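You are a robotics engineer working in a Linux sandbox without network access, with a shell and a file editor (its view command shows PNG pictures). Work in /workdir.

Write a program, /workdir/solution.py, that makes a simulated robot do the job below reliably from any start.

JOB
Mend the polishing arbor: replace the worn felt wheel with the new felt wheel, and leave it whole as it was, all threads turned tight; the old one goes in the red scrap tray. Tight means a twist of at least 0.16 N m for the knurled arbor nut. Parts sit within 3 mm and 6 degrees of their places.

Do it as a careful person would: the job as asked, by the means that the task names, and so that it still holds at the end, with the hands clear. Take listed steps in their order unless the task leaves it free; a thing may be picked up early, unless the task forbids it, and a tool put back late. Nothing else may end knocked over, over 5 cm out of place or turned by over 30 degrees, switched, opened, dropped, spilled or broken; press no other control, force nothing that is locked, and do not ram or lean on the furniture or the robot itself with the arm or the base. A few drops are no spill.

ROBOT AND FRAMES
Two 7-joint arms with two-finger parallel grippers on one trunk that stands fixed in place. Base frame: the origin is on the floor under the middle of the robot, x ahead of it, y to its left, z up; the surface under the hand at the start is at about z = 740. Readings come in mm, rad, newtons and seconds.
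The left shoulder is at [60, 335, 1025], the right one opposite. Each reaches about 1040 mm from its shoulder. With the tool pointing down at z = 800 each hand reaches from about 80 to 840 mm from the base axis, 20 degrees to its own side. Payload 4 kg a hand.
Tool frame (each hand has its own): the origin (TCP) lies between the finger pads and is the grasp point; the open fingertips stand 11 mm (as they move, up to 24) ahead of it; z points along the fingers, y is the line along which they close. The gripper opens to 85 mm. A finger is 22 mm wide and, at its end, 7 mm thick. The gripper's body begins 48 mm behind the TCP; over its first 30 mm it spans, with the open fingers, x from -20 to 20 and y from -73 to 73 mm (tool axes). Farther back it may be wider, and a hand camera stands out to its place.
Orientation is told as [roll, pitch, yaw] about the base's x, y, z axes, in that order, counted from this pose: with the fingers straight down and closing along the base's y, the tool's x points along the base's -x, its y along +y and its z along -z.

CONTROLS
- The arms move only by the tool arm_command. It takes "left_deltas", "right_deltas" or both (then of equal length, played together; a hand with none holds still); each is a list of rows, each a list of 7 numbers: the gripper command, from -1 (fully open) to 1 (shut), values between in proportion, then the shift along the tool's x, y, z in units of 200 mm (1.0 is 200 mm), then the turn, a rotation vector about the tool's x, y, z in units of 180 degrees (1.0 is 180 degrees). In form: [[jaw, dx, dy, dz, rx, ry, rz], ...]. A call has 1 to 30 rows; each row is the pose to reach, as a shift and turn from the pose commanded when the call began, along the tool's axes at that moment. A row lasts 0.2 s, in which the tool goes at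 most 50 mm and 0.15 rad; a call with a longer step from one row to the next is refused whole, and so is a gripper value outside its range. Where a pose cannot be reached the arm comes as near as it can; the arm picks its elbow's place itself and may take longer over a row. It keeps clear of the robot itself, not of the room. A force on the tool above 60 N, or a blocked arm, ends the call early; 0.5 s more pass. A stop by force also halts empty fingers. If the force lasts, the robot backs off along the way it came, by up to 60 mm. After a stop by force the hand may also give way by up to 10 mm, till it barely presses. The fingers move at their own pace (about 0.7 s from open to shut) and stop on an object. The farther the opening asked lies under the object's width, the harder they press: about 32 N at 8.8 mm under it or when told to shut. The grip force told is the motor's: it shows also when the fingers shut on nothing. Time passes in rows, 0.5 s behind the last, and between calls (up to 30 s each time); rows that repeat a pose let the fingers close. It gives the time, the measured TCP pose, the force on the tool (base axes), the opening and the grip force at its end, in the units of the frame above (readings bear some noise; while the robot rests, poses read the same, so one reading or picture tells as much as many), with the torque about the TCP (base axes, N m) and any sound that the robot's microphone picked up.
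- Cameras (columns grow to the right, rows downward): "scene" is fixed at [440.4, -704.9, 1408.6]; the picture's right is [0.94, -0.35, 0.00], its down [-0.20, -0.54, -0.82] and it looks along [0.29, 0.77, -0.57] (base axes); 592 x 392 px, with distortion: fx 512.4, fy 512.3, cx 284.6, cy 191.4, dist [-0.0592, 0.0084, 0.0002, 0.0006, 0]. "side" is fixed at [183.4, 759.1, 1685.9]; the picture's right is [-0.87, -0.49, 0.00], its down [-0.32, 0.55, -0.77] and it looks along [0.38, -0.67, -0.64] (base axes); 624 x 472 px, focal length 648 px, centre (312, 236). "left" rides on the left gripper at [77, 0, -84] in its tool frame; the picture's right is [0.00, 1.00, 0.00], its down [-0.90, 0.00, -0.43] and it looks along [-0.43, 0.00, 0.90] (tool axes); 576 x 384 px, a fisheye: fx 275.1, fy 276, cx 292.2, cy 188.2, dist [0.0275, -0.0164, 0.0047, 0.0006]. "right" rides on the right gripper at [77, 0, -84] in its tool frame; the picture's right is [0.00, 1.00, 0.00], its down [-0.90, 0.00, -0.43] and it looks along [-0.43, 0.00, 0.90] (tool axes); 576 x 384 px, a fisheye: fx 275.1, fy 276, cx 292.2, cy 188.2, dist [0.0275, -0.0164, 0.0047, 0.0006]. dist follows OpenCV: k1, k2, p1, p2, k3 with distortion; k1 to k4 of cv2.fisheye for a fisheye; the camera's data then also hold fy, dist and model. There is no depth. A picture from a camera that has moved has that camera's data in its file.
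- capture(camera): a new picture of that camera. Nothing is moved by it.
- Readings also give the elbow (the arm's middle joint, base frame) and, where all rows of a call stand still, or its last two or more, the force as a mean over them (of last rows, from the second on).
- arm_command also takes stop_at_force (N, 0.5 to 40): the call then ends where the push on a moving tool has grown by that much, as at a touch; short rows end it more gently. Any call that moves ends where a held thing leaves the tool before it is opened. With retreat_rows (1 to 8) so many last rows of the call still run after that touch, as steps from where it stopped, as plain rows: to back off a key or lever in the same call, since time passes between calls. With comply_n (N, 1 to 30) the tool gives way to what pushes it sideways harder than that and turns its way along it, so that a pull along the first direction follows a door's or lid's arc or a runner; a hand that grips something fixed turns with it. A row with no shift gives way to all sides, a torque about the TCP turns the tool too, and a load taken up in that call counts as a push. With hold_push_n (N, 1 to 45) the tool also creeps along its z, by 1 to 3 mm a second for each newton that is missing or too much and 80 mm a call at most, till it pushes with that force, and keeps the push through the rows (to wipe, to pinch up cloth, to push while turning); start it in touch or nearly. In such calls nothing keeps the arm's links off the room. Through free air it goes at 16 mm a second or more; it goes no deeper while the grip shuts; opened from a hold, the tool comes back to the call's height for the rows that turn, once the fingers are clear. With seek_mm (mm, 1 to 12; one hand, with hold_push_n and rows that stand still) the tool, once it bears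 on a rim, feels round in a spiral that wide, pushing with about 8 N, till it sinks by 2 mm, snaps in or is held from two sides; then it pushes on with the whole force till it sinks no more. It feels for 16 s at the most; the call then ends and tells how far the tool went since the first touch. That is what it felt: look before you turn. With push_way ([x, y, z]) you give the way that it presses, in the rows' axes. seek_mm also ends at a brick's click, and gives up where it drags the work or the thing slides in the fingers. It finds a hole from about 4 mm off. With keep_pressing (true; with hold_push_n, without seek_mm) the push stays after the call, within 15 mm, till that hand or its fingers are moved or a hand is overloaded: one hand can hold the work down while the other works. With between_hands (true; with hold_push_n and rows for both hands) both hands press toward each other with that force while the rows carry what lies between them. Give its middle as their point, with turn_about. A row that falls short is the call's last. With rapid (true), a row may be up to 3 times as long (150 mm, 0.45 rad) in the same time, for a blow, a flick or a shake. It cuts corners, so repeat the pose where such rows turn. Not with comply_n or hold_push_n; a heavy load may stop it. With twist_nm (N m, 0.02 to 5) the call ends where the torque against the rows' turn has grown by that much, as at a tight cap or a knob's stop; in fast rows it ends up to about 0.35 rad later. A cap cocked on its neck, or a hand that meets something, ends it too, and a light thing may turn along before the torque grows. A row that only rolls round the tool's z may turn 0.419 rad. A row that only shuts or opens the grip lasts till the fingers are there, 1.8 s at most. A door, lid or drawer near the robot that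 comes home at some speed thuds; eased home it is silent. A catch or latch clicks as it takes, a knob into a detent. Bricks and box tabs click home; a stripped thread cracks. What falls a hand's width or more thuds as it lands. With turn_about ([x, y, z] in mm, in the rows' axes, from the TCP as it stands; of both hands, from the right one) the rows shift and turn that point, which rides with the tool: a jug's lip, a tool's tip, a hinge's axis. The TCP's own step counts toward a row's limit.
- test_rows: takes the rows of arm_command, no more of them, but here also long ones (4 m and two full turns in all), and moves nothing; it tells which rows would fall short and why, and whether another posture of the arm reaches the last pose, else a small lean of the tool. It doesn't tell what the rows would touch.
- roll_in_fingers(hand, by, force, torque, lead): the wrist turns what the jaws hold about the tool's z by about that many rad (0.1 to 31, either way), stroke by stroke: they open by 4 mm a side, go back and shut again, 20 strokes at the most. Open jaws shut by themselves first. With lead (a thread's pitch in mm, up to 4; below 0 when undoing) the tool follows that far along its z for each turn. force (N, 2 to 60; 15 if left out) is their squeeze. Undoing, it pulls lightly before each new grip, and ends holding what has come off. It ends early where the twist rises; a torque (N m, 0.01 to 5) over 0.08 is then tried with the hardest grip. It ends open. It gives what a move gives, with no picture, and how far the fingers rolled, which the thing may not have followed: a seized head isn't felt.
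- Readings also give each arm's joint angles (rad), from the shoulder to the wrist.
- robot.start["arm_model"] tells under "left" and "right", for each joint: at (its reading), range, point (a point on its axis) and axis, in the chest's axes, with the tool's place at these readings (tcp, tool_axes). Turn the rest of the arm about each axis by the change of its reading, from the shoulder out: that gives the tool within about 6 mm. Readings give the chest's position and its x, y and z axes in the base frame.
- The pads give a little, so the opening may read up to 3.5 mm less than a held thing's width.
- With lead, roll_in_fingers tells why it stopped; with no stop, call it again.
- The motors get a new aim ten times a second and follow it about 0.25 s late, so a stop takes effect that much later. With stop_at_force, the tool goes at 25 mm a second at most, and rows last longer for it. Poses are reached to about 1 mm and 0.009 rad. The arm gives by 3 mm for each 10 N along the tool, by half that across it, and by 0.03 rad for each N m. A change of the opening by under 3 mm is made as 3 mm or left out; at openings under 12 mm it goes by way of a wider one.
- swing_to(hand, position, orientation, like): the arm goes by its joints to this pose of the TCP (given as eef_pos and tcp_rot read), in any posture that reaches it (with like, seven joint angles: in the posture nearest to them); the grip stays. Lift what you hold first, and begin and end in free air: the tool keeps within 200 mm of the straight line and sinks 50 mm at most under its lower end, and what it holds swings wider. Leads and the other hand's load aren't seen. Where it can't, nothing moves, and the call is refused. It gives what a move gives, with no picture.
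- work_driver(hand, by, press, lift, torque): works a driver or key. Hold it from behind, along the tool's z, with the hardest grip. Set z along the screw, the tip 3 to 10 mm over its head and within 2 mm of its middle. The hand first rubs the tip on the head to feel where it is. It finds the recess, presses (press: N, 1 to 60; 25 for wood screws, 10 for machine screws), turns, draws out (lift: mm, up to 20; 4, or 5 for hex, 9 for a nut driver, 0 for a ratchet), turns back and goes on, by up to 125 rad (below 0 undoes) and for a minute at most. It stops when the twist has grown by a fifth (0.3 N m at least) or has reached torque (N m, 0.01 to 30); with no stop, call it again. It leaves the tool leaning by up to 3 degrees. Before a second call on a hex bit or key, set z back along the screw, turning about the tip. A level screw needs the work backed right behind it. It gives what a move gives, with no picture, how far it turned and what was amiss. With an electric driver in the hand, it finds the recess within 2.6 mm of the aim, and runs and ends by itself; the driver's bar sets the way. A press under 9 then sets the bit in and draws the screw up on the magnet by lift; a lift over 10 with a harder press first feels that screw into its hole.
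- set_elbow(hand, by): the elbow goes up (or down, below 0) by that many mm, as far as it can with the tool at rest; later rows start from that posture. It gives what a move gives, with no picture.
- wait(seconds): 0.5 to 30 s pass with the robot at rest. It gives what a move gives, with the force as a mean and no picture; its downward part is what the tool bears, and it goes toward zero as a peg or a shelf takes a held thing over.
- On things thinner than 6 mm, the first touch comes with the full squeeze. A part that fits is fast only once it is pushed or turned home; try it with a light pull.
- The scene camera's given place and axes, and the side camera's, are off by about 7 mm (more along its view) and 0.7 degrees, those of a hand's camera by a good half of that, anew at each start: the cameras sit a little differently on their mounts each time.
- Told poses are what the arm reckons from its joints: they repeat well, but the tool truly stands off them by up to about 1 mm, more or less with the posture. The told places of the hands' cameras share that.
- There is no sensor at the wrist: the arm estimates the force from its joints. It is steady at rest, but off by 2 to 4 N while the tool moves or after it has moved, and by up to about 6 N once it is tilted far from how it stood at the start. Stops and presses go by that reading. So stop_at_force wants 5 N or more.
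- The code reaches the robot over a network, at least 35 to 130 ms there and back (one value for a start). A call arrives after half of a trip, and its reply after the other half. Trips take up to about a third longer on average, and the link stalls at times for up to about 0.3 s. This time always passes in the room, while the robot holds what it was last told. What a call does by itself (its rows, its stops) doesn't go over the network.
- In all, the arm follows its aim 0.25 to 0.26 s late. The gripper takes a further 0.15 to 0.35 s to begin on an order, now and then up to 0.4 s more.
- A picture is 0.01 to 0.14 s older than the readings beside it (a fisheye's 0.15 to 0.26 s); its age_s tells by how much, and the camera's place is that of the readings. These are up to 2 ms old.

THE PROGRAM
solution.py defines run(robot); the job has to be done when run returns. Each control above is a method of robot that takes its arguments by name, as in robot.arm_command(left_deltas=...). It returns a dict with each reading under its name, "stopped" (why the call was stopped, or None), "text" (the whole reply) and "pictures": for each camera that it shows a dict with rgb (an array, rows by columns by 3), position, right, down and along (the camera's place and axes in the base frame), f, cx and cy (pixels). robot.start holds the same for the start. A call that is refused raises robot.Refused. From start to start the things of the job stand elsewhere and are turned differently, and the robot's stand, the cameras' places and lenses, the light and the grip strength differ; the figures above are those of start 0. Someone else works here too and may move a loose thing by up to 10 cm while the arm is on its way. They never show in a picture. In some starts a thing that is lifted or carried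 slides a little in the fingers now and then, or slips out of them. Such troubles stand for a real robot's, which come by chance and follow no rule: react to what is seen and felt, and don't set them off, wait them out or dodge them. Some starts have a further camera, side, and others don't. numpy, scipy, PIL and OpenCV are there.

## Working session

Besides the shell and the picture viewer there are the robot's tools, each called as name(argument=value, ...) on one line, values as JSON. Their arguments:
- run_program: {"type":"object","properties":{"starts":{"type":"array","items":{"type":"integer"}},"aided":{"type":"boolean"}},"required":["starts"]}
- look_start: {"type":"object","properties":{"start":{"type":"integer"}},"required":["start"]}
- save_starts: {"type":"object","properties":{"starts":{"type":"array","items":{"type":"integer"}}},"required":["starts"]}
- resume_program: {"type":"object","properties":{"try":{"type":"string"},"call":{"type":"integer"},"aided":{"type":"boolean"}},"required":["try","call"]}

Start 0 reads:
t: 0.0
left_eef_pos: [443.5, 122.8, 1067.8]
left_tcp_rot: [-0.002, 0.0, 0.0]
left_contact_force: [0.1, 0.0, 0.0]
left_torque: [-0.01, 0.01, 0.0]
left_opening: 85.1
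left_grasp_force: 0.1
left_joint angles: [0.033, 0.377, -0.682, 1.408, 0.236, 1.436, 2.429]
left_elbow: [212.1, 332.2, 1417.0]
right_eef_pos: [407.3, -212.4, 1136.1]
right_tcp_rot: [0.0, 0.0, 0.0]
right_contact_force: [0.0, -0.1, 0.0]
right_torque: [0.02, 0.0, -0.02]
right_opening: 85.1
right_grasp_force: 0.1
right_joint angles: [-0.548, 0.295, -1.19, 1.41, 0.274, 1.618, 2.527]
right_elbow: [155.0, -398.9, 1429.0]
chest position: [-0.0, -0.1, 1024.8]
chest axes: [[1.0, -0.0002, 0.0], [0.0002, 1.0, 0.0], [0.0, 0.0, 1.0]]
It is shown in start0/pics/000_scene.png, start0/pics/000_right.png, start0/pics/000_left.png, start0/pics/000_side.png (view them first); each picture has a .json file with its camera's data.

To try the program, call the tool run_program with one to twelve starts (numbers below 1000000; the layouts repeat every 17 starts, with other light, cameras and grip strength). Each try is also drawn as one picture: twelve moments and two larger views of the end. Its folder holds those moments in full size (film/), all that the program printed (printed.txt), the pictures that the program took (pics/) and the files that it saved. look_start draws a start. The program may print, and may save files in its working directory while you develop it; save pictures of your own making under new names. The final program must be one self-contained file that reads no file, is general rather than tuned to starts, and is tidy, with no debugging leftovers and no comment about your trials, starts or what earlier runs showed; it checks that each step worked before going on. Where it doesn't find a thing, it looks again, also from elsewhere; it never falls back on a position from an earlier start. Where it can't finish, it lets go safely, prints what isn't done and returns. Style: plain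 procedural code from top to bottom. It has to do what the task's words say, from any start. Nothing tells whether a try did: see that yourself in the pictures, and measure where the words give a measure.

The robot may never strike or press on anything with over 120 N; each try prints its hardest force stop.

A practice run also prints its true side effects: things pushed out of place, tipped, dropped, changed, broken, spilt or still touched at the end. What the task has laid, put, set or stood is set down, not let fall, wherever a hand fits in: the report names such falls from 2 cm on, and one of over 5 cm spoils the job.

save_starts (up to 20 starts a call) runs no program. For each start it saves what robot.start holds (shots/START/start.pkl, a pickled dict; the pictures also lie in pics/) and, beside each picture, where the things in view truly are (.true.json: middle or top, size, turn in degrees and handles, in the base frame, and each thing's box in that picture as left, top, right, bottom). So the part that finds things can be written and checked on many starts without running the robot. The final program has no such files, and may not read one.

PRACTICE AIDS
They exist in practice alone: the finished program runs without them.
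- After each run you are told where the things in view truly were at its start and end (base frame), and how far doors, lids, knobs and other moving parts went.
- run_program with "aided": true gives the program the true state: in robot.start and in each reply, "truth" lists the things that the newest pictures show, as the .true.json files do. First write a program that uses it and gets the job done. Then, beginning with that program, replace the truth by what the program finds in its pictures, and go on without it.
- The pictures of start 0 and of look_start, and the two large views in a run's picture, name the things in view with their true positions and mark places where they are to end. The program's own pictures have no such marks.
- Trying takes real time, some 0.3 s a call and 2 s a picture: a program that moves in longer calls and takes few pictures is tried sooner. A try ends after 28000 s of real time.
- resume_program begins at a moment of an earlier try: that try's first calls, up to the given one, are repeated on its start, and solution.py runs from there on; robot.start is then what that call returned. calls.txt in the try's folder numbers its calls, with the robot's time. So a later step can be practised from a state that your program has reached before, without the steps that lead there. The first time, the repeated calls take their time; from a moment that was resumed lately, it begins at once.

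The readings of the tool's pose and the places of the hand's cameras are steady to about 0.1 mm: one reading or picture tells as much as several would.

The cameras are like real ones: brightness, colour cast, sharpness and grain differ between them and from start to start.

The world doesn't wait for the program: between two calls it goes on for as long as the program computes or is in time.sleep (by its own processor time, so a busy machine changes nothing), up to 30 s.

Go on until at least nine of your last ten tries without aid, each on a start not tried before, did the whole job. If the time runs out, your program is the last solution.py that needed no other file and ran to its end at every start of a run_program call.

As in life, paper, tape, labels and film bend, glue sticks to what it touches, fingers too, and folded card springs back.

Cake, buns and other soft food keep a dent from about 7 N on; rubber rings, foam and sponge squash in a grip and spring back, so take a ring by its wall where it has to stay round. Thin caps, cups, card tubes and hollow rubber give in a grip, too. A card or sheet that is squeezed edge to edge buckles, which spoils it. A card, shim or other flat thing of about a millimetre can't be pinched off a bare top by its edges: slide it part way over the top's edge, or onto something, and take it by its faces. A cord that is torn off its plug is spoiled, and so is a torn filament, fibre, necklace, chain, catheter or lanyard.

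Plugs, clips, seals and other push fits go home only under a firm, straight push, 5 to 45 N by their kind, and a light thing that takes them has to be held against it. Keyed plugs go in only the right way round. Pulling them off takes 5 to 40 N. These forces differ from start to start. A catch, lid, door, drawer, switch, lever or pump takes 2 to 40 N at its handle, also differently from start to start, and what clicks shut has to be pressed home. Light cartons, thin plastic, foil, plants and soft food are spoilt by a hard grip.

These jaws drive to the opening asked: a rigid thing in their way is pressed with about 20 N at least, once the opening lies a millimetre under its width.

```bash
cd /workdir; ls -laR . | head -50; cat start0/pics/*.json
```

```text
.:
total 16
drwxr-xr-x  4 agent agent 4096 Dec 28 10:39 .
drwxr-xr-x 22 root  root  4096 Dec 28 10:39 ..
drwxr-xr-x  2 agent agent 4096 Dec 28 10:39 pics
drwxr-xr-x  3 agent agent 4096 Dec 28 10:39 start0

./pics:
total 8
drwxr-xr-x 2 agent agent 4096 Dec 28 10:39 .
drwxr-xr-x 4 agent agent 4096 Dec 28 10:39 ..

./start0:
total 12
drwxr-xr-x 3 agent agent 4096 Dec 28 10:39 .
drwxr-xr-x 4 agent agent 4096 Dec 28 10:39 ..
drwxr-xr-x 2 agent agent 4096 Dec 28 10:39 pics

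./start0/pics:
total 1332
drwxr-xr-x 2 agent agent   4096 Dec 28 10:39 .
drwxr-xr-x 3 agent agent   4096 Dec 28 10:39 ..
-rw-r--r-- 1 agent agent    271 Jan  1  1970 000_left.json
-rw-r--r-- 1 agent agent 316812 Jan  1  1970 000_left.png
-rw-r--r-- 1 agent agent    267 Jan  1  1970 000_right.json
-rw-r--r-- 1 agent agent 290067 Jan  1  1970 000_right.png
-rw-r--r-- 1 agent agent    275 Jan  1  1970 000_scene.json
-rw-r--r-- 1 agent agent 331630 Jan  1  1970 000_scene.png
-rw-r--r-- 1 agent agent    197 Jan  1  1970 000_side.json
-rw-r--r-- 1 agent agent 396742 Jan  1  1970 000_side.png
{"position": [365.9, 122.0, 1152.3], "right": [-0.0002, 1.0, -0.0005], "down": [0.9031, 0.0005, 0.4294], "along": [0.4294, -0.0003, -0.9031], "f": 275.1, "cx": 292.2, "cy": 188.2, "fy": 276.0, "dist": [0.0275, -0.0164, 0.0047, 0.0006], "model": "fisheye", "age_s": 0.214}{"position": [331.2, -212.5, 1221.2], "right": [0.0012, 1.0, 0.0007], "down": [0.9034, -0.0013, 0.4287], "along": [0.4287, 0.0, -0.9034], "f": 275.1, "cx": 292.2, "cy": 188.2, "fy": 276.0, "dist": [0.0275, -0.0164, 0.0047, 0.0006], "model": "fisheye", "age_s": 0.191}{"position": [440.4, -704.9, 1408.6], "right": [0.9355, -0.3533, 0.0], "down": [-0.2026, -0.5363, -0.8193], "along": [0.2895, 0.7665, -0.5733], "f": 512.4, "cx": 284.6, "cy": 191.4, "fy": 512.3, "dist": [-0.0592, 0.0084, 0.0002, 0.0006, 0], "model": "radial", "age_s": 0.103}{"position": [183.4, 759.1, 1685.9], "right": [-0.8692, -0.4944, 0.0], "down": [-0.3153, 0.5543, -0.7702], "along": [0.3808, -0.6695, -0.6378], "f": 648.4, "cx": 312.0, "cy": 236.0, "age_s": 0.058}
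```

View /workdir/start0/pics/000_scene.png

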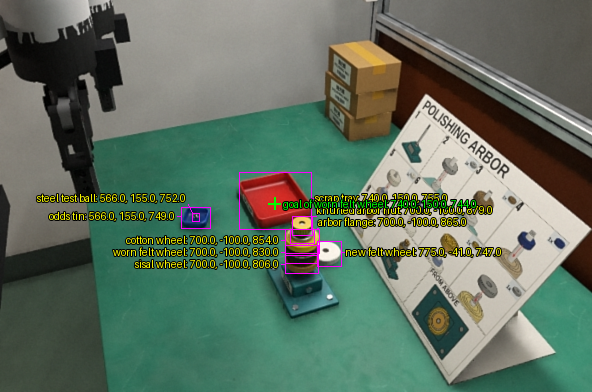

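View /workdir/start0/pics/000_right.png

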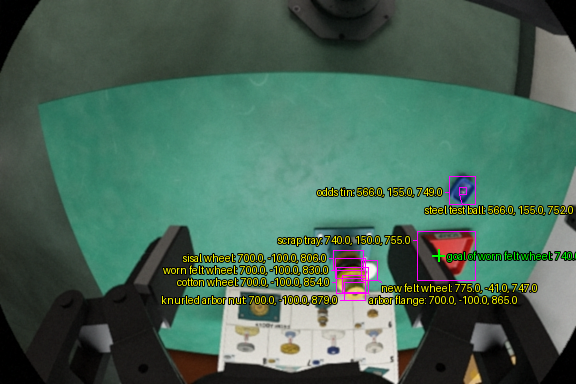

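View /workdir/start0/pics/000_left.png

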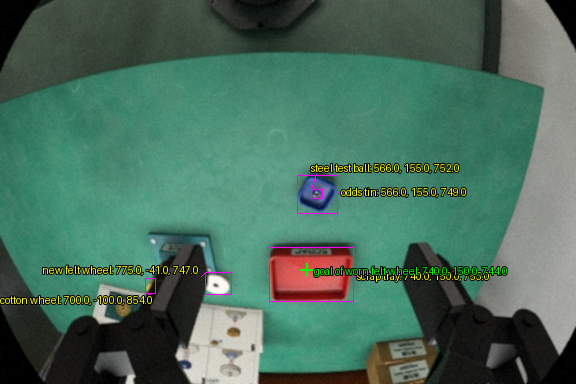

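View /workdir/start0/pics/000_side.png

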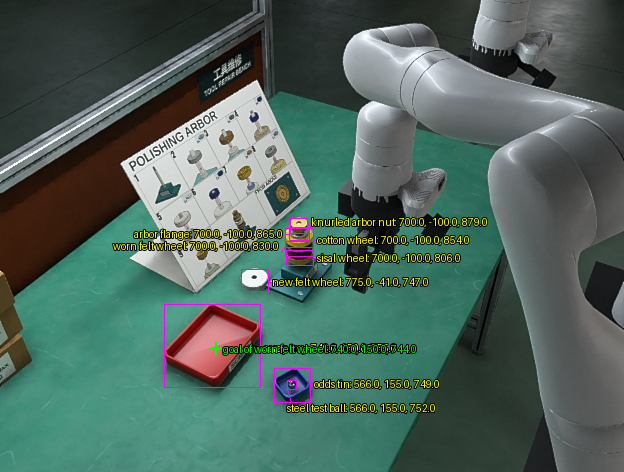

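save_starts(starts=[0,1,2,3,4,5,6,7,8,9,10,11,12,13,14,15,16])

```text
shots/0: start.pkl, pics/000_scene.true.json, pics/000_right.true.json, pics/000_left.true.json, pics/000_side.true.json
shots/1: start.pkl, pics/000_scene.true.json, pics/000_right.true.json, pics/000_left.true.json, pics/000_side.true.json
shots/2: start.pkl, pics/000_scene.true.json, pics/000_right.true.json, pics/000_left.true.json, pics/000_side.true.json
shots/3: start.pkl, pics/000_scene.true.json, pics/000_right.true.json, pics/000_left.true.json, pics/000_side.true.json
shots/4: start.pkl, pics/000_scene.true.json, pics/000_right.true.json, pics/000_left.true.json, pics/000_side.true.json
shots/5: start.pkl, pics/000_scene.true.json, pics/000_right.true.json, pics/000_left.true.json, pics/000_side.true.json
shots/6: start.pkl, pics/000_scene.true.json, pics/000_right.true.json, pics/000_left.true.json, pics/000_side.true.json
shots/7: start.pkl, pics/000_scene.true.json, pics/000_right.true.json, pics/000_left.true.json, pics/000_side.true.json
shots/8: start.pkl, pics/000_scene.true.json, pics/000_right.true.json, pics/000_left.true.json, pics/000_side.true.json
shots/9: start.pkl, pics/000_scene.true.json, pics/000_right.true.json, pics/000_left.true.json, pics/000_side.true.json
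shots/10: start.pkl, pics/000_scene.true.json, pics/000_right.true.json, pics/000_left.true.json, pics/000_side.true.json
shots/11: start.pkl, pics/000_scene.true.json, pics/000_right.true.json, pics/000_left.true.json, pics/000_side.true.json
shots/12: start.pkl, pics/000_scene.true.json, pics/000_right.true.json, pics/000_left.true.json, pics/000_side.true.json
shots/13: start.pkl, pics/000_scene.true.json, pics/000_right.true.json, pics/000_left.true.json, pics/000_side.true.json
shots/14: start.pkl, pics/000_scene.true.json, pics/000_right.true.json, pics/000_left.true.json, pics/000_side.true.json
shots/15: start.pkl, pics/000_scene.true.json, pics/000_right.true.json, pics/000_left.true.json, pics/000_side.true.json
shots/16: start.pkl, pics/000_scene.true.json, pics/000_right.true.json, pics/000_left.true.json, pics/000_side.true.json
```

```bash
cd /workdir; ls -R shots | head -40; cat shots/0/pics/*scene.true.json; nproc; free -g; python3 -V; python3 -c "import cv2, scipy, numpy; print(cv2.__version__, scipy.__version__, numpy.__version__)"; pip list 2>/dev/null
```

```text
shots:
0
1
10
11
12
13
14
15
16
2
3
4
5
6
7
8
9

shots/0:
pics
start.pkl

shots/0/pics:
000_left.json
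000_left.png
000_left.true.json
000_right.json
000_right.png
000_right.true.json
000_scene.json
000_scene.png
000_scene.true.json
000_side.json
000_side.png
000_side.true.json

shots/1:
pics
start.pkl
{"time_s": 0.0, "things": [{"name": "sisal wheel", "centre": [700.0, -100.0, 806.0], "size": [56.0, 56.0, 14.0], "yaw": -90.0, "tilt": 0, "foot_top_z": [799.0, 813.0], "box": [285, 255, 318, 273]}, {"name": "new felt wheel", "centre": [775.0, -41.0, 747.0], "size": [56.0, 56.0, 14.0], "yaw": 0.0, "tilt": 0, "foot_top_z": [740.0, 754.0], "box": [317, 241, 341, 266]}, {"name": "cotton wheel", "centre": [700.0, -100.0, 854.0], "size": [56.0, 56.0, 14.0], "yaw": -90.0, "tilt": 0, "foot_top_z": [847.0, 861.0], "box": [285, 229, 319, 253]}, {"name": "arbor flange", "centre": [700.0, -100.0, 865.0], "size": [40.0, 40.0, 9.0], "yaw": -90.0, "tilt": 0, "foot_top_z": [861.0, 870.0], "box": [290, 229, 314, 243]}, {"name": "knurled arbor nut", "centre": [700.0, -100.0, 879.0], "size": [34.0, 34.0, 17.0], "yaw": -90.0, "tilt": 0, "foot_top_z": [871.0, 888.0], "box": [292, 216, 312, 235]}, {"name": "worn felt wheel", "centre": [700.0, -100.0, 830.0], "size": [56.0, 56.0, 14.0], "yaw": -90.0, "tilt": 0, "foot_top_z": [823.0, 837.0], "box": [285, 245, 318, 263]}, {"name": "red scrap tray", "top": [740.0, 150.0, 744.0], "size": [136.0, 106.0], "yaw": -90.0}, {"name": "steel test ball", "centre": [566.0, 155.0, 752.0], "size": [16.0, 16.0, 16.0], "yaw": -116.0, "tilt": 0, "foot_top_z": [744.0, 760.0], "box": [192, 213, 199, 221]}, {"name": "odds tin", "centre": [566.0, 155.0, 749.0], "size": [52.0, 52.0, 18.0], "yaw": -116.0, "tilt": 0, "foot_top_z": [740.0, 758.0], "box": [181, 207, 210, 228]}, {"name": "scrap tray", "centre": [740.0, 150.0, 755.0], "size": [150.0, 120.0, 30.0], "yaw": -90.0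, "tilt": 0, "foot_top_z": [740.0, 770.0], "box": [239, 172, 311, 229]}]}2
               total        used        free      shared  buff/cache   available
Mem:               3           0           3           0           0           3
Swap:              0           0           0
Python 3.13.15
4.12.0 1.16.1 2.3.5
```

```bash
cd /workdir; cat > t0.py <<'E'
import pickle, json, glob, numpy as np
for s in range(17):
    d=pickle.load(open(f'shots/{s}/start.pkl','rb'))
    if s==0:
        for k,v in d.items():
            if k!='pictures': print(k, v)
        for c,p in d['pictures'].items(): print(c,{k:v for k,v in p.items() if k!='rgb'})
    th={}
    for f in glob.glob(f'shots/{s}/pics/*.true.json'):
        for t in json.load(open(f))['things']:
            th[t['name']]=t
    print('=====',s, list(d['pictures']), d['left_eef_pos'], d['right_eef_pos'], d['left_tcp_rot'], d['right_tcp_rot'])
    for n,t in sorted(th.items()):
        print('   ',n,t.get('centre',t.get('top')),t['size'],t['yaw'],t.get('foot_top_z'))
E
python3 t0.py
```

```text
stopped None
text t: 0.0
left_eef_pos: [443.5, 122.8, 1067.8]
left_tcp_rot: [-0.002, 0.0, 0.0]
left_contact_force: [0.1, 0.0, 0.0]
left_torque: [-0.01, 0.01, 0.0]
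left_opening: 85.1
left_grasp_force: 0.1
left_joint angles: [0.033, 0.377, -0.682, 1.408, 0.236, 1.436, 2.429]
left_elbow: [212.1, 332.2, 1417.0]
right_eef_pos: [407.3, -212.4, 1136.1]
right_tcp_rot: [0.0, 0.0, 0.0]
right_contact_force: [0.0, -0.1, 0.0]
right_torque: [0.02, 0.0, -0.02]
right_opening: 85.1
right_grasp_force: 0.1
right_joint angles: [-0.548, 0.295, -1.19, 1.41, 0.274, 1.618, 2.527]
right_elbow: [155.0, -398.9, 1429.0]
chest position: [-0.0, -0.1, 1024.8]
chest axes: [[1.0, -0.0002, 0.0], [0.0002, 1.0, 0.0], [0.0, 0.0, 1.0]]
t 0.0
left_eef_pos [443.5, 122.8, 1067.8]
left_tcp_rot [-0.002, 0.0, 0.0]
left_contact_force [0.1, 0.0, 0.0]
left_torque [-0.01, 0.01, 0.0]
left_opening 85.1
left_grasp_force 0.1
left_joint angles [0.033, 0.377, -0.682, 1.408, 0.236, 1.436, 2.429]
left_elbow [212.1, 332.2, 1417.0]
right_eef_pos [407.3, -212.4, 1136.1]
right_tcp_rot [0.0, 0.0, 0.0]
right_contact_force [0.0, -0.1, 0.0]
right_torque [0.02, 0.0, -0.02]
right_opening 85.1
right_grasp_force 0.1
right_joint angles [-0.548, 0.295, -1.19, 1.41, 0.274, 1.618, 2.527]
right_elbow [155.0, -398.9, 1429.0]
chest position [-0.0, -0.1, 1024.8]
chest axes [[1.0, -0.0002, 0.0], [0.0002, 1.0, 0.0], [0.0, 0.0, 1.0]]
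arm_model {'left': {'at': [0.03316, 0.37751, -0.6819, 1.40831, 0.23579, 1.4371, 2.4295], 'range': [[-3.05433, 3.05433], [-2.19911, 2.19911], [-3.05433, 3.05433], [0.03491, 2.53073], [-3.05433, 3.05433], [-2.04204, 2.04204], [-3.05433, 3.05433]], 'point': [[60.0, 330.0, -128.4], [60.2, 335.4, 0.0], [137.9, 339.2, 195.6], [211.5, 331.8, 392.6], [364.1, 192.1, 366.6], [443.5, 123.4, 352.6], [443.5, 123.0, 185.1]], 'axis': [[0.0, 0.0, -1.0], [0.0331, 0.9995, 0.0], [0.3684, -0.0122, 0.9296], [0.6112, 0.7566, -0.2323], [0.7508, -0.6471, -0.1321], [0.6528, 0.7575, -0.0007], [0.0004, -0.0013, -1.0]], 'slides': [False, False, False, False, False, False, False], 'tcp': [443.5, 122.9, 43.1], 'tool_axes': [[-1.0, -0.0008, -0.0004], [-0.0008, 1.0, -0.0013], [0.0004, -0.0013, -1.0]]}, 'right': {'at': [-0.54734, 0.29531, -1.19066, 1.4097, 0.27367, 1.61792, 2.52636], 'range': [[-3.05433, 3.05433], [-2.19911, 2.19911], [-3.05433, 3.05433], [0.03491, 2.53073], [-3.05433, 3.05433], [-2.04204, 2.04204], [-3.05433, 3.05433]], 'point': [[60.0, -330.0, -128.4], [57.2, -334.6, 0.0], [106.2, -371.9, 201.3], [154.8, -398.8, 404.3], [321.3, -273.8, 415.8], [407.7, -212.6, 420.7], [407.5, -212.5, 253.3]], 'axis': [[0.0, 0.0, 1.0], [0.5204, 0.8539, 0.0], [-0.2485, 0.1514, -0.9567], [-0.5655, 0.7793, 0.2702], [-0.8161, -0.576, -0.0469], [-0.5766, 0.817, 0.0002], [0.0003, -0.0001, 1.0]], 'slides': [False, False, False, False, False, False, False], 'tcp': [407.5, -212.4, 111.2], 'tool_axes': [[-1.0, 0.0006, 0.0003], [0.0006, 1.0, 0.0001], [-0.0003, 0.0001, -1.0]]}}
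scene {'position': array([ 440.4, -704.9, 1408.6]), 'right': array([ 0.9355, -0.3533,  0.    ]), 'down': array([-0.2026, -0.5363, -0.8193]), 'along': array([ 0.2895,  0.7665, -0.5733]), 'f': 512.4, 'cx': 284.6, 'cy': 191.4, 'fy': 512.3, 'dist': array([-0.0592,  0.0084,  0.0002,  0.0006,  0.    ]), 'model': 'radial', 'age_s': 0.103}
right {'position': array([ 331.2, -212.5, 1221.2]), 'right': array([1.2e-03, 1.0e+00, 7.0e-04]), 'down': array([ 0.9034, -0.0013,  0.4287]), 'along': array([ 0.4287,  0.    , -0.9034]), 'f': 275.1, 'cx': 292.2, 'cy': 188.2, 'fy': 276.0, 'dist': array([ 0.0275, -0.0164,  0.0047,  0.0006]), 'model': 'fisheye', 'age_s': 0.191}
left {'position': array([ 365.9,  122. , 1152.3]), 'right': array([-2.e-04,  1.e+00, -5.e-04]), 'down': array([9.031e-01, 5.000e-04, 4.294e-01]), 'along': array([ 4.294e-01, -3.000e-04, -9.031e-01]), 'f': 275.1, 'cx': 292.2, 'cy': 188.2, 'fy': 276.0, 'dist': array([ 0.0275, -0.0164,  0.0047,  0.0006]), 'model': 'fisheye', 'age_s': 0.214}
side {'position': array([ 183.4,  759.1, 1685.9]), 'right': array([-0.8692, -0.4944,  0.    ]), 'down': array([-0.3153,  0.5543, -0.7702]), 'along': array([ 0.3808, -0.6695, -0.6378]), 'f': 648.4, 'cx': 312.0, 'cy': 236.0, 'age_s': 0.058}
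===== 0 ['scene', 'right', 'left', 'side'] [443.5, 122.8, 1067.8] [407.3, -212.4, 1136.1] [-0.002, 0.0, 0.0] [0.0, 0.0, 0.0]
    arbor flange [700.0, -100.0, 865.0] [40.0, 40.0, 9.0] -90.0 [861.0, 870.0]
    cotton wheel [700.0, -100.0, 854.0] [56.0, 56.0, 14.0] -90.0 [847.0, 861.0]
    knurled arbor nut [700.0, -100.0, 879.0] [34.0, 34.0, 17.0] -90.0 [871.0, 888.0]
    new felt wheel [775.0, -41.0, 747.0] [56.0, 56.0, 14.0] 0.0 [740.0, 754.0]
    odds tin [566.0, 155.0, 749.0] [52.0, 52.0, 18.0] -116.0 [740.0, 758.0]
    red scrap tray [740.0, 150.0, 744.0] [136.0, 106.0] -90.0 None
    scrap tray [740.0, 150.0, 755.0] [150.0, 120.0, 30.0] -90.0 [740.0, 770.0]
    sisal wheel [700.0, -100.0, 806.0] [56.0, 56.0, 14.0] -90.0 [799.0, 813.0]
    steel test ball [566.0, 155.0, 752.0] [16.0, 16.0, 16.0] -116.0 [744.0, 760.0]
    worn felt wheel [700.0, -100.0, 830.0] [56.0, 56.0, 14.0] -90.0 [823.0, 837.0]
===== 1 ['scene', 'right', 'left', 'side'] [366.6, 83.6, 1154.8] [396.9, -233.1, 1109.3] [0.0, 0.0, 0.0] [0.0, -0.002, -0.002]
    arbor flange [600.0, -100.0, 865.0] [40.0, 40.0, 9.0] -90.0 [861.0, 870.0]
    cotton wheel [600.0, -100.0, 854.0] [56.0, 56.0, 14.0] -90.0 [847.0, 861.0]
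    knurled arbor nut [600.0, -100.0, 879.0] [34.0, 34.0, 17.0] -90.0 [871.0, 888.0]
    new felt wheel [459.0, -137.0, 747.0] [56.0, 56.0, 14.0] 71.0 [740.0, 754.0]
    red scrap tray [640.0, 150.0, 744.0] [136.0, 106.0] -90.0 None
    sisal wheel [600.0, -100.0, 806.0] [56.0, 56.0, 14.0] -90.0 [799.0, 813.0]
    worn felt wheel [600.0, -100.0, 830.0] [56.0, 56.0, 14.0] -90.0 [823.0, 837.0]
===== 2 ['scene', 'right', 'left', 'side'] [446.6, 108.8, 1093.1] [420.2, -186.7, 1148.1] [0.0, 0.0, 0.0] [0.0, 0.0, 0.0]
    arbor flange [650.0, -100.0, 865.0] [40.0, 40.0, 9.0] -90.0 [861.0, 870.0]
    cotton wheel [650.0, -100.0, 854.0] [56.0, 56.0, 14.0] -90.0 [847.0, 861.0]
    knurled arbor nut [650.0, -100.0, 879.0] [34.0, 34.0, 17.0] -90.0 [871.0, 888.0]
    new felt wheel [536.0, -154.0, 747.0] [56.0, 56.0, 14.0] 120.0 [740.0, 754.0]
    red scrap tray [690.0, 150.0, 744.0] [136.0, 106.0] -90.0 None
    scrap tray [690.0, 150.0, 755.0] [150.0, 120.0, 30.0] -90.0 [740.0, 770.0]
    sisal wheel [650.0, -100.0, 806.0] [56.0, 56.0, 14.0] -90.0 [799.0, 813.0]
    worn felt wheel [650.0, -100.0, 830.0] [56.0, 56.0, 14.0] -90.0 [823.0, 837.0]
===== 3 ['scene', 'right', 'left', 'side'] [419.9, 187.3, 1157.2] [394.6, -237.3, 1167.8] [0.0, -0.002, 0.0] [0.002, -0.002, -0.002]
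    arbor flange [700.0, -100.0, 865.0] [40.0, 40.0, 9.0] -90.0 [861.0, 870.0]
    cotton wheel [700.0, -100.0, 854.0] [56.0, 56.0, 14.0] -90.0 [847.0, 861.0]
    knurled arbor nut [700.0, -100.0, 879.0] [34.0, 34.0, 17.0] -90.0 [871.0, 888.0]
    new felt wheel [786.0, -7.0, 747.0] [56.0, 56.0, 14.0] -69.0 [740.0, 754.0]
    red scrap tray [740.0, 150.0, 744.0] [136.0, 106.0] -90.0 None
    sisal wheel [700.0, -100.0, 806.0] [56.0, 56.0, 14.0] -90.0 [799.0, 813.0]
    worn felt wheel [700.0, -100.0, 830.0] [56.0, 56.0, 14.0] -90.0 [823.0, 837.0]
===== 4 ['scene', 'right', 'left', 'side'] [439.4, 135.4, 1134.3] [465.5, -281.6, 1079.2] [0.0, 0.0, 0.0] [0.002, 0.0, -0.004]
    arbor flange [650.0, -150.0, 865.0] [40.0, 40.0, 9.0] -90.0 [861.0, 870.0]
    cotton wheel [650.0, -150.0, 854.0] [56.0, 56.0, 14.0] -90.0 [847.0, 861.0]
    knurled arbor nut [650.0, -150.0, 879.0] [34.0, 34.0, 17.0] -90.0 [871.0, 888.0]
    new felt wheel [659.0, -331.0, 747.0] [56.0, 56.0, 14.0] 150.0 [740.0, 754.0]
    odds tin [532.0, 160.0, 749.0] [52.0, 52.0, 18.0] -71.0 [740.0, 758.0]
    red scrap tray [690.0, 100.0, 744.0] [136.0, 106.0] -90.0 None
    sisal wheel [650.0, -150.0, 806.0] [56.0, 56.0, 14.0] -90.0 [799.0, 813.0]
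    steel test ball [532.0, 160.0, 752.0] [16.0, 16.0, 16.0] -71.0 [744.0, 760.0]
    worn felt wheel [650.0, -150.0, 830.0] [56.0, 56.0, 14.0] -90.0 [823.0, 837.0]
===== 5 ['scene', 'right', 'left', 'side'] [455.5, 297.1, 1065.8] [439.4, -135.1, 1136.2] [0.0, -0.002, 0.002] [0.0, 0.0, 0.0]
    arbor flange [550.0, 0.0, 865.0] [40.0, 40.0, 9.0] -90.0 [861.0, 870.0]
    cotton wheel [550.0, 0.0, 854.0] [56.0, 56.0, 14.0] -90.0 [847.0, 861.0]
    knurled arbor nut [550.0, 0.0, 879.0] [34.0, 34.0, 17.0] -90.0 [871.0, 888.0]
    new felt wheel [428.0, -193.0, 747.0] [56.0, 56.0, 14.0] 44.0 [740.0, 754.0]
    odds tin [634.0, 378.0, 749.0] [52.0, 52.0, 18.0] -102.0 [740.0, 758.0]
    red scrap tray [590.0, 250.0, 744.0] [136.0, 106.0] -90.0 None
    scrap tray [590.0, 250.0, 755.0] [150.0, 120.0, 30.0] -90.0 [740.0, 770.0]
    sisal wheel [550.0, 0.0, 806.0] [56.0, 56.0, 14.0] -90.0 [799.0, 813.0]
    steel test ball [634.0, 378.0, 752.0] [16.0, 16.0, 16.0] -102.0 [744.0, 760.0]
    worn felt wheel [550.0, 0.0, 830.0] [56.0, 56.0, 14.0] -90.0 [823.0, 837.0]
===== 6 ['scene', 'right', 'left', 'side'] [444.3, 118.4, 1123.7] [402.6, -222.0, 1170.8] [0.0, -0.002, 0.0] [0.002, -0.002, 0.0]
    arbor flange [650.0, -150.0, 865.0] [40.0, 40.0, 9.0] -90.0 [861.0, 870.0]
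    cotton wheel [650.0, -150.0, 854.0] [56.0, 56.0, 14.0] -90.0 [847.0, 861.0]
    knurled arbor nut [650.0, -150.0, 879.0] [34.0, 34.0, 17.0] -90.0 [871.0, 888.0]
    new felt wheel [616.0, -353.0, 747.0] [56.0, 56.0, 14.0] 32.0 [740.0, 754.0]
    odds tin [574.0, 235.0, 749.0] [52.0, 52.0, 18.0] -63.0 [740.0, 758.0]
    red scrap tray [690.0, 100.0, 744.0] [136.0, 106.0] -90.0 None
    scrap tray [690.0, 100.0, 755.0] [150.0, 120.0, 30.0] -90.0 [740.0, 770.0]
    sisal wheel [650.0, -150.0, 806.0] [56.0, 56.0, 14.0] -90.0 [799.0, 813.0]
    steel test ball [574.0, 235.0, 752.0] [16.0, 16.0, 16.0] -63.0 [744.0, 760.0]
    worn felt wheel [650.0, -150.0, 830.0] [56.0, 56.0, 14.0] -90.0 [823.0, 837.0]
===== 7 ['scene', 'right', 'left', 'side'] [443.8, 119.7, 1078.1] [419.8, -186.7, 1151.3] [-0.002, 0.0, 0.002] [-0.004, 0.002, 0.0]
    arbor flange [700.0, -100.0, 865.0] [40.0, 40.0, 9.0] -90.0 [861.0, 870.0]
    cotton wheel [700.0, -100.0, 854.0] [56.0, 56.0, 14.0] -90.0 [847.0, 861.0]
    knurled arbor nut [700.0, -100.0, 879.0] [34.0, 34.0, 17.0] -90.0 [871.0, 888.0]
    new felt wheel [600.0, -270.0, 747.0] [56.0, 56.0, 14.0] 0.0 [740.0, 754.0]
    red scrap tray [740.0, 150.0, 744.0] [136.0, 106.0] -90.0 None
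    scrap tray [740.0, 150.0, 755.0] [150.0, 120.0, 30.0] -90.0 [740.0, 770.0]
    sisal wheel [700.0, -100.0, 806.0] [56.0, 56.0, 14.0] -90.0 [799.0, 813.0]
    worn felt wheel [700.0, -100.0, 830.0] [56.0, 56.0, 14.0] -90.0 [823.0, 837.0]
===== 8 ['scene', 'right', 'left', 'side'] [442.5, 125.3, 1099.5] [478.2, -259.1, 1080.6] [0.0, 0.0, 0.0] [0.0, 0.0, -0.002]
    arbor flange [700.0, -150.0, 865.0] [40.0, 40.0, 9.0] -90.0 [861.0, 870.0]
    cotton wheel [700.0, -150.0, 854.0] [56.0, 56.0, 14.0] -90.0 [847.0, 861.0]
    knurled arbor nut [700.0, -150.0, 879.0] [34.0, 34.0, 17.0] -90.0 [871.0, 888.0]
    new felt wheel [573.0, -196.0, 747.0] [56.0, 56.0, 14.0] 67.0 [740.0, 754.0]
    odds tin [581.0, 252.0, 749.0] [52.0, 52.0, 18.0] -78.0 [740.0, 758.0]
    red scrap tray [740.0, 100.0, 744.0] [136.0, 106.0] -90.0 None
    sisal wheel [700.0, -150.0, 806.0] [56.0, 56.0, 14.0] -90.0 [799.0, 813.0]
    steel test ball [581.0, 252.0, 752.0] [16.0, 16.0, 16.0] -78.0 [744.0, 760.0]
    worn felt wheel [700.0, -150.0, 830.0] [56.0, 56.0, 14.0] -90.0 [823.0, 837.0]
===== 9 ['scene', 'right', 'left', 'side'] [354.3, 126.8, 1155.6] [463.4, -283.5, 1065.0] [0.0, 0.0, 0.0] [0.002, -0.002, 0.0]
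    arbor flange [650.0, -100.0, 865.0] [40.0, 40.0, 9.0] -90.0 [861.0, 870.0]
    cotton wheel [650.0, -100.0, 854.0] [56.0, 56.0, 14.0] -90.0 [847.0, 861.0]
    knurled arbor nut [650.0, -100.0, 879.0] [34.0, 34.0, 17.0] -90.0 [871.0, 888.0]
    new felt wheel [523.0, -76.0, 747.0] [56.0, 56.0, 14.0] -158.0 [740.0, 754.0]
    red scrap tray [690.0, 150.0, 744.0] [136.0, 106.0] -90.0 None
    sisal wheel [650.0, -100.0, 806.0] [56.0, 56.0, 14.0] -90.0 [799.0, 813.0]
    worn felt wheel [650.0, -100.0, 830.0] [56.0, 56.0, 14.0] -90.0 [823.0, 837.0]
===== 10 ['scene', 'right', 'left', 'side'] [443.4, 121.5, 1115.0] [426.2, -171.8, 1075.6] [0.0, 0.0, 0.002] [0.0, 0.0, 0.0]
    arbor flange [700.0, -100.0, 865.0] [40.0, 40.0, 9.0] -90.0 [861.0, 870.0]
    cotton wheel [700.0, -100.0, 854.0] [56.0, 56.0, 14.0] -90.0 [847.0, 861.0]
    knurled arbor nut [700.0, -100.0, 879.0] [34.0, 34.0, 17.0] -90.0 [871.0, 888.0]
    new felt wheel [642.0, -220.0, 747.0] [56.0, 56.0, 14.0] -133.0 [740.0, 754.0]
    odds tin [580.0, 291.0, 749.0] [52.0, 52.0, 18.0] -63.0 [740.0, 758.0]
    red scrap tray [740.0, 150.0, 744.0] [136.0, 106.0] -90.0 None
    sisal wheel [700.0, -100.0, 806.0] [56.0, 56.0, 14.0] -90.0 [799.0, 813.0]
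    steel test ball [580.0, 291.0, 752.0] [16.0, 16.0, 16.0] -63.0 [744.0, 760.0]
    worn felt wheel [700.0, -100.0, 830.0] [56.0, 56.0, 14.0] -90.0 [823.0, 837.0]
===== 11 ['scene', 'right', 'left', 'side'] [442.9, 124.2, 1119.8] [415.0, -198.1, 1081.2] [0.0, 0.0, 0.0] [0.002, 0.0, 0.0]
    arbor flange [700.0, -150.0, 865.0] [40.0, 40.0, 9.0] -90.0 [861.0, 870.0]
    cotton wheel [700.0, -150.0, 854.0] [56.0, 56.0, 14.0] -90.0 [847.0, 861.0]
    knurled arbor nut [700.0, -150.0, 879.0] [34.0, 34.0, 17.0] -90.0 [871.0, 888.0]
    new felt wheel [697.0, -273.0, 747.0] [56.0, 56.0, 14.0] -60.0 [740.0, 754.0]
    red scrap tray [740.0, 100.0, 744.0] [136.0, 106.0] -90.0 None
    sisal wheel [700.0, -150.0, 806.0] [56.0, 56.0, 14.0] -90.0 [799.0, 813.0]
    worn felt wheel [700.0, -150.0, 830.0] [56.0, 56.0, 14.0] -90.0 [823.0, 837.0]
===== 12 ['scene', 'right', 'left', 'side'] [435.8, 146.8, 1066.7] [417.6, -191.9, 1144.4] [0.0, -0.002, -0.005] [0.0, 0.0, 0.0]
    arbor flange [650.0, -100.0, 865.0] [40.0, 40.0, 9.0] -90.0 [861.0, 870.0]
    cotton wheel [650.0, -100.0, 854.0] [56.0, 56.0, 14.0] -90.0 [847.0, 861.0]
    knurled arbor nut [650.0, -100.0, 879.0] [34.0, 34.0, 17.0] -90.0 [871.0, 888.0]
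    new felt wheel [699.0, -232.0, 747.0] [56.0, 56.0, 14.0] 46.0 [740.0, 754.0]
    odds tin [535.0, 274.0, 749.0] [52.0, 52.0, 18.0] -62.0 [740.0, 758.0]
    red scrap tray [690.0, 150.0, 744.0] [136.0, 106.0] -90.0 None
    scrap tray [690.0, 150.0, 755.0] [150.0, 120.0, 30.0] -90.0 [740.0, 770.0]
    sisal wheel [650.0, -100.0, 806.0] [56.0, 56.0, 14.0] -90.0 [799.0, 813.0]
    steel test ball [535.0, 274.0, 752.0] [16.0, 16.0, 16.0] -62.0 [744.0, 760.0]
    worn felt wheel [650.0, -100.0, 830.0] [56.0, 56.0, 14.0] -90.0 [823.0, 837.0]
===== 13 ['scene', 'right', 'left', 'side'] [407.8, 212.9, 1142.5] [447.6, -106.9, 1067.0] [0.001, 0.0, -0.002] [0.0, 0.0, -0.001]
    arbor flange [650.0, 0.0, 865.0] [40.0, 40.0, 9.0] -90.0 [861.0, 870.0]
    cotton wheel [650.0, 0.0, 854.0] [56.0, 56.0, 14.0] -90.0 [847.0, 861.0]
    knurled arbor nut [650.0, 0.0, 879.0] [34.0, 34.0, 17.0] -90.0 [871.0, 888.0]
    new felt wheel [511.0, -136.0, 747.0] [56.0, 56.0, 14.0] -137.0 [740.0, 754.0]
    red scrap tray [690.0, 250.0, 744.0] [136.0, 106.0] -90.0 None
    sisal wheel [650.0, 0.0, 806.0] [56.0, 56.0, 14.0] -90.0 [799.0, 813.0]
    worn felt wheel [650.0, 0.0, 830.0] [56.0, 56.0, 14.0] -90.0 [823.0, 837.0]
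===== 14 ['scene', 'right', 'left', 'side'] [437.9, 139.7, 1087.1] [407.1, -214.2, 1095.0] [0.0, 0.0, -0.002] [0.0, -0.002, -0.002]
    arbor flange [600.0, -50.0, 865.0] [40.0, 40.0, 9.0] -90.0 [861.0, 870.0]
    cotton wheel [600.0, -50.0, 854.0] [56.0, 56.0, 14.0] -90.0 [847.0, 861.0]
    knurled arbor nut [600.0, -50.0, 879.0] [34.0, 34.0, 17.0] -90.0 [871.0, 888.0]
    new felt wheel [615.0, -284.0, 747.0] [56.0, 56.0, 14.0] -68.0 [740.0, 754.0]
    red scrap tray [640.0, 200.0, 744.0] [136.0, 106.0] -90.0 None
    scrap tray [640.0, 200.0, 755.0] [150.0, 120.0, 30.0] -90.0 [740.0, 770.0]
    sisal wheel [600.0, -50.0, 806.0] [56.0, 56.0, 14.0] -90.0 [799.0, 813.0]
    worn felt wheel [600.0, -50.0, 830.0] [56.0, 56.0, 14.0] -90.0 [823.0, 837.0]
===== 15 ['scene', 'right', 'left', 'side'] [413.4, 201.0, 1168.4] [418.9, -188.9, 1087.7] [-0.002, 0.0, -0.002] [0.0, 0.0, 0.0]
    arbor flange [700.0, -50.0, 865.0] [40.0, 40.0, 9.0] -90.0 [861.0, 870.0]
    cotton wheel [700.0, -50.0, 854.0] [56.0, 56.0, 14.0] -90.0 [847.0, 861.0]
    knurled arbor nut [700.0, -50.0, 879.0] [34.0, 34.0, 17.0] -90.0 [871.0, 888.0]
    new felt wheel [678.0, -196.0, 747.0] [56.0, 56.0, 14.0] 62.0 [740.0, 754.0]
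    red scrap tray [740.0, 200.0, 744.0] [136.0, 106.0] -90.0 None
    sisal wheel [700.0, -50.0, 806.0] [56.0, 56.0, 14.0] -90.0 [799.0, 813.0]
    worn felt wheel [700.0, -50.0, 830.0] [56.0, 56.0, 14.0] -90.0 [823.0, 837.0]
===== 16 ['scene', 'right', 'left', 'side'] [431.3, 158.5, 1094.4] [451.6, -302.0, 1079.6] [0.0, 0.002, 0.0] [-0.001, -0.002, 0.0]
    arbor flange [550.0, -100.0, 865.0] [40.0, 40.0, 9.0] -90.0 [861.0, 870.0]
    cotton wheel [550.0, -100.0, 854.0] [56.0, 56.0, 14.0] -90.0 [847.0, 861.0]
    knurled arbor nut [550.0, -100.0, 879.0] [34.0, 34.0, 17.0] -90.0 [871.0, 888.0]
    leaflet [773.0, -202.0, 873.0] [420.0, 193.0, 265.0] -91.0 [740.0, 1005.0]
    new felt wheel [462.0, -287.0, 747.0] [56.0, 56.0, 14.0] 137.0 [740.0, 754.0]
    odds tin [542.0, 269.0, 749.0] [52.0, 52.0, 18.0] -81.0 [740.0, 758.0]
    red scrap tray [590.0, 150.0, 744.0] [136.0, 106.0] -90.0 None
    scrap tray [590.0, 150.0, 755.0] [150.0, 120.0, 30.0] -90.0 [740.0, 770.0]
    sisal wheel [550.0, -100.0, 806.0] [56.0, 56.0, 14.0] -90.0 [799.0, 813.0]
    steel test ball [542.0, 269.0, 752.0] [16.0, 16.0, 16.0] -81.0 [744.0, 760.0]
    worn felt wheel [550.0, -100.0, 830.0] [56.0, 56.0, 14.0] -90.0 [823.0, 837.0]
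```

```bash
cd /workdir; mkdir -p v; cat > mont.py <<'E'
import sys, cv2, numpy as np
def montage(files, out, cols=3, scale=1.0, labels=None):
    ims=[cv2.imread(f) if isinstance(f,str) else f for f in files]
    h=max(i.shape[0] for i in ims); w=max(i.shape[1] for i in ims)
    rows=(len(ims)+cols-1)//cols
    M=np.zeros((rows*h,cols*w,3),np.uint8)
    for k,i in enumerate(ims):
        i=i.copy()
        if labels: cv2.putText(i,str(labels[k]),(5,20),0,0.6,(0,255,255),2)
        M[k//cols*h:k//cols*h+i.shape[0],k%cols*w:k%cols*w+i.shape[1]]=i
    if scale!=1: M=cv2.resize(M,None,fx=scale,fy=scale,interpolation=cv2.INTER_AREA if scale<1 else cv2.INTER_CUBIC)
    cv2.imwrite(out,M)
E
python3 -c "
from mont import *
montage([f'shots/{s}/pics/000_scene.png' for s in range(9)],'v/a.png',3,labels=range(9))
montage([f'shots/{s}/pics/000_scene.png' for s in range(9,17)],'v/b.png',3,labels=range(9,17))
"
```

```text
(no output)
```

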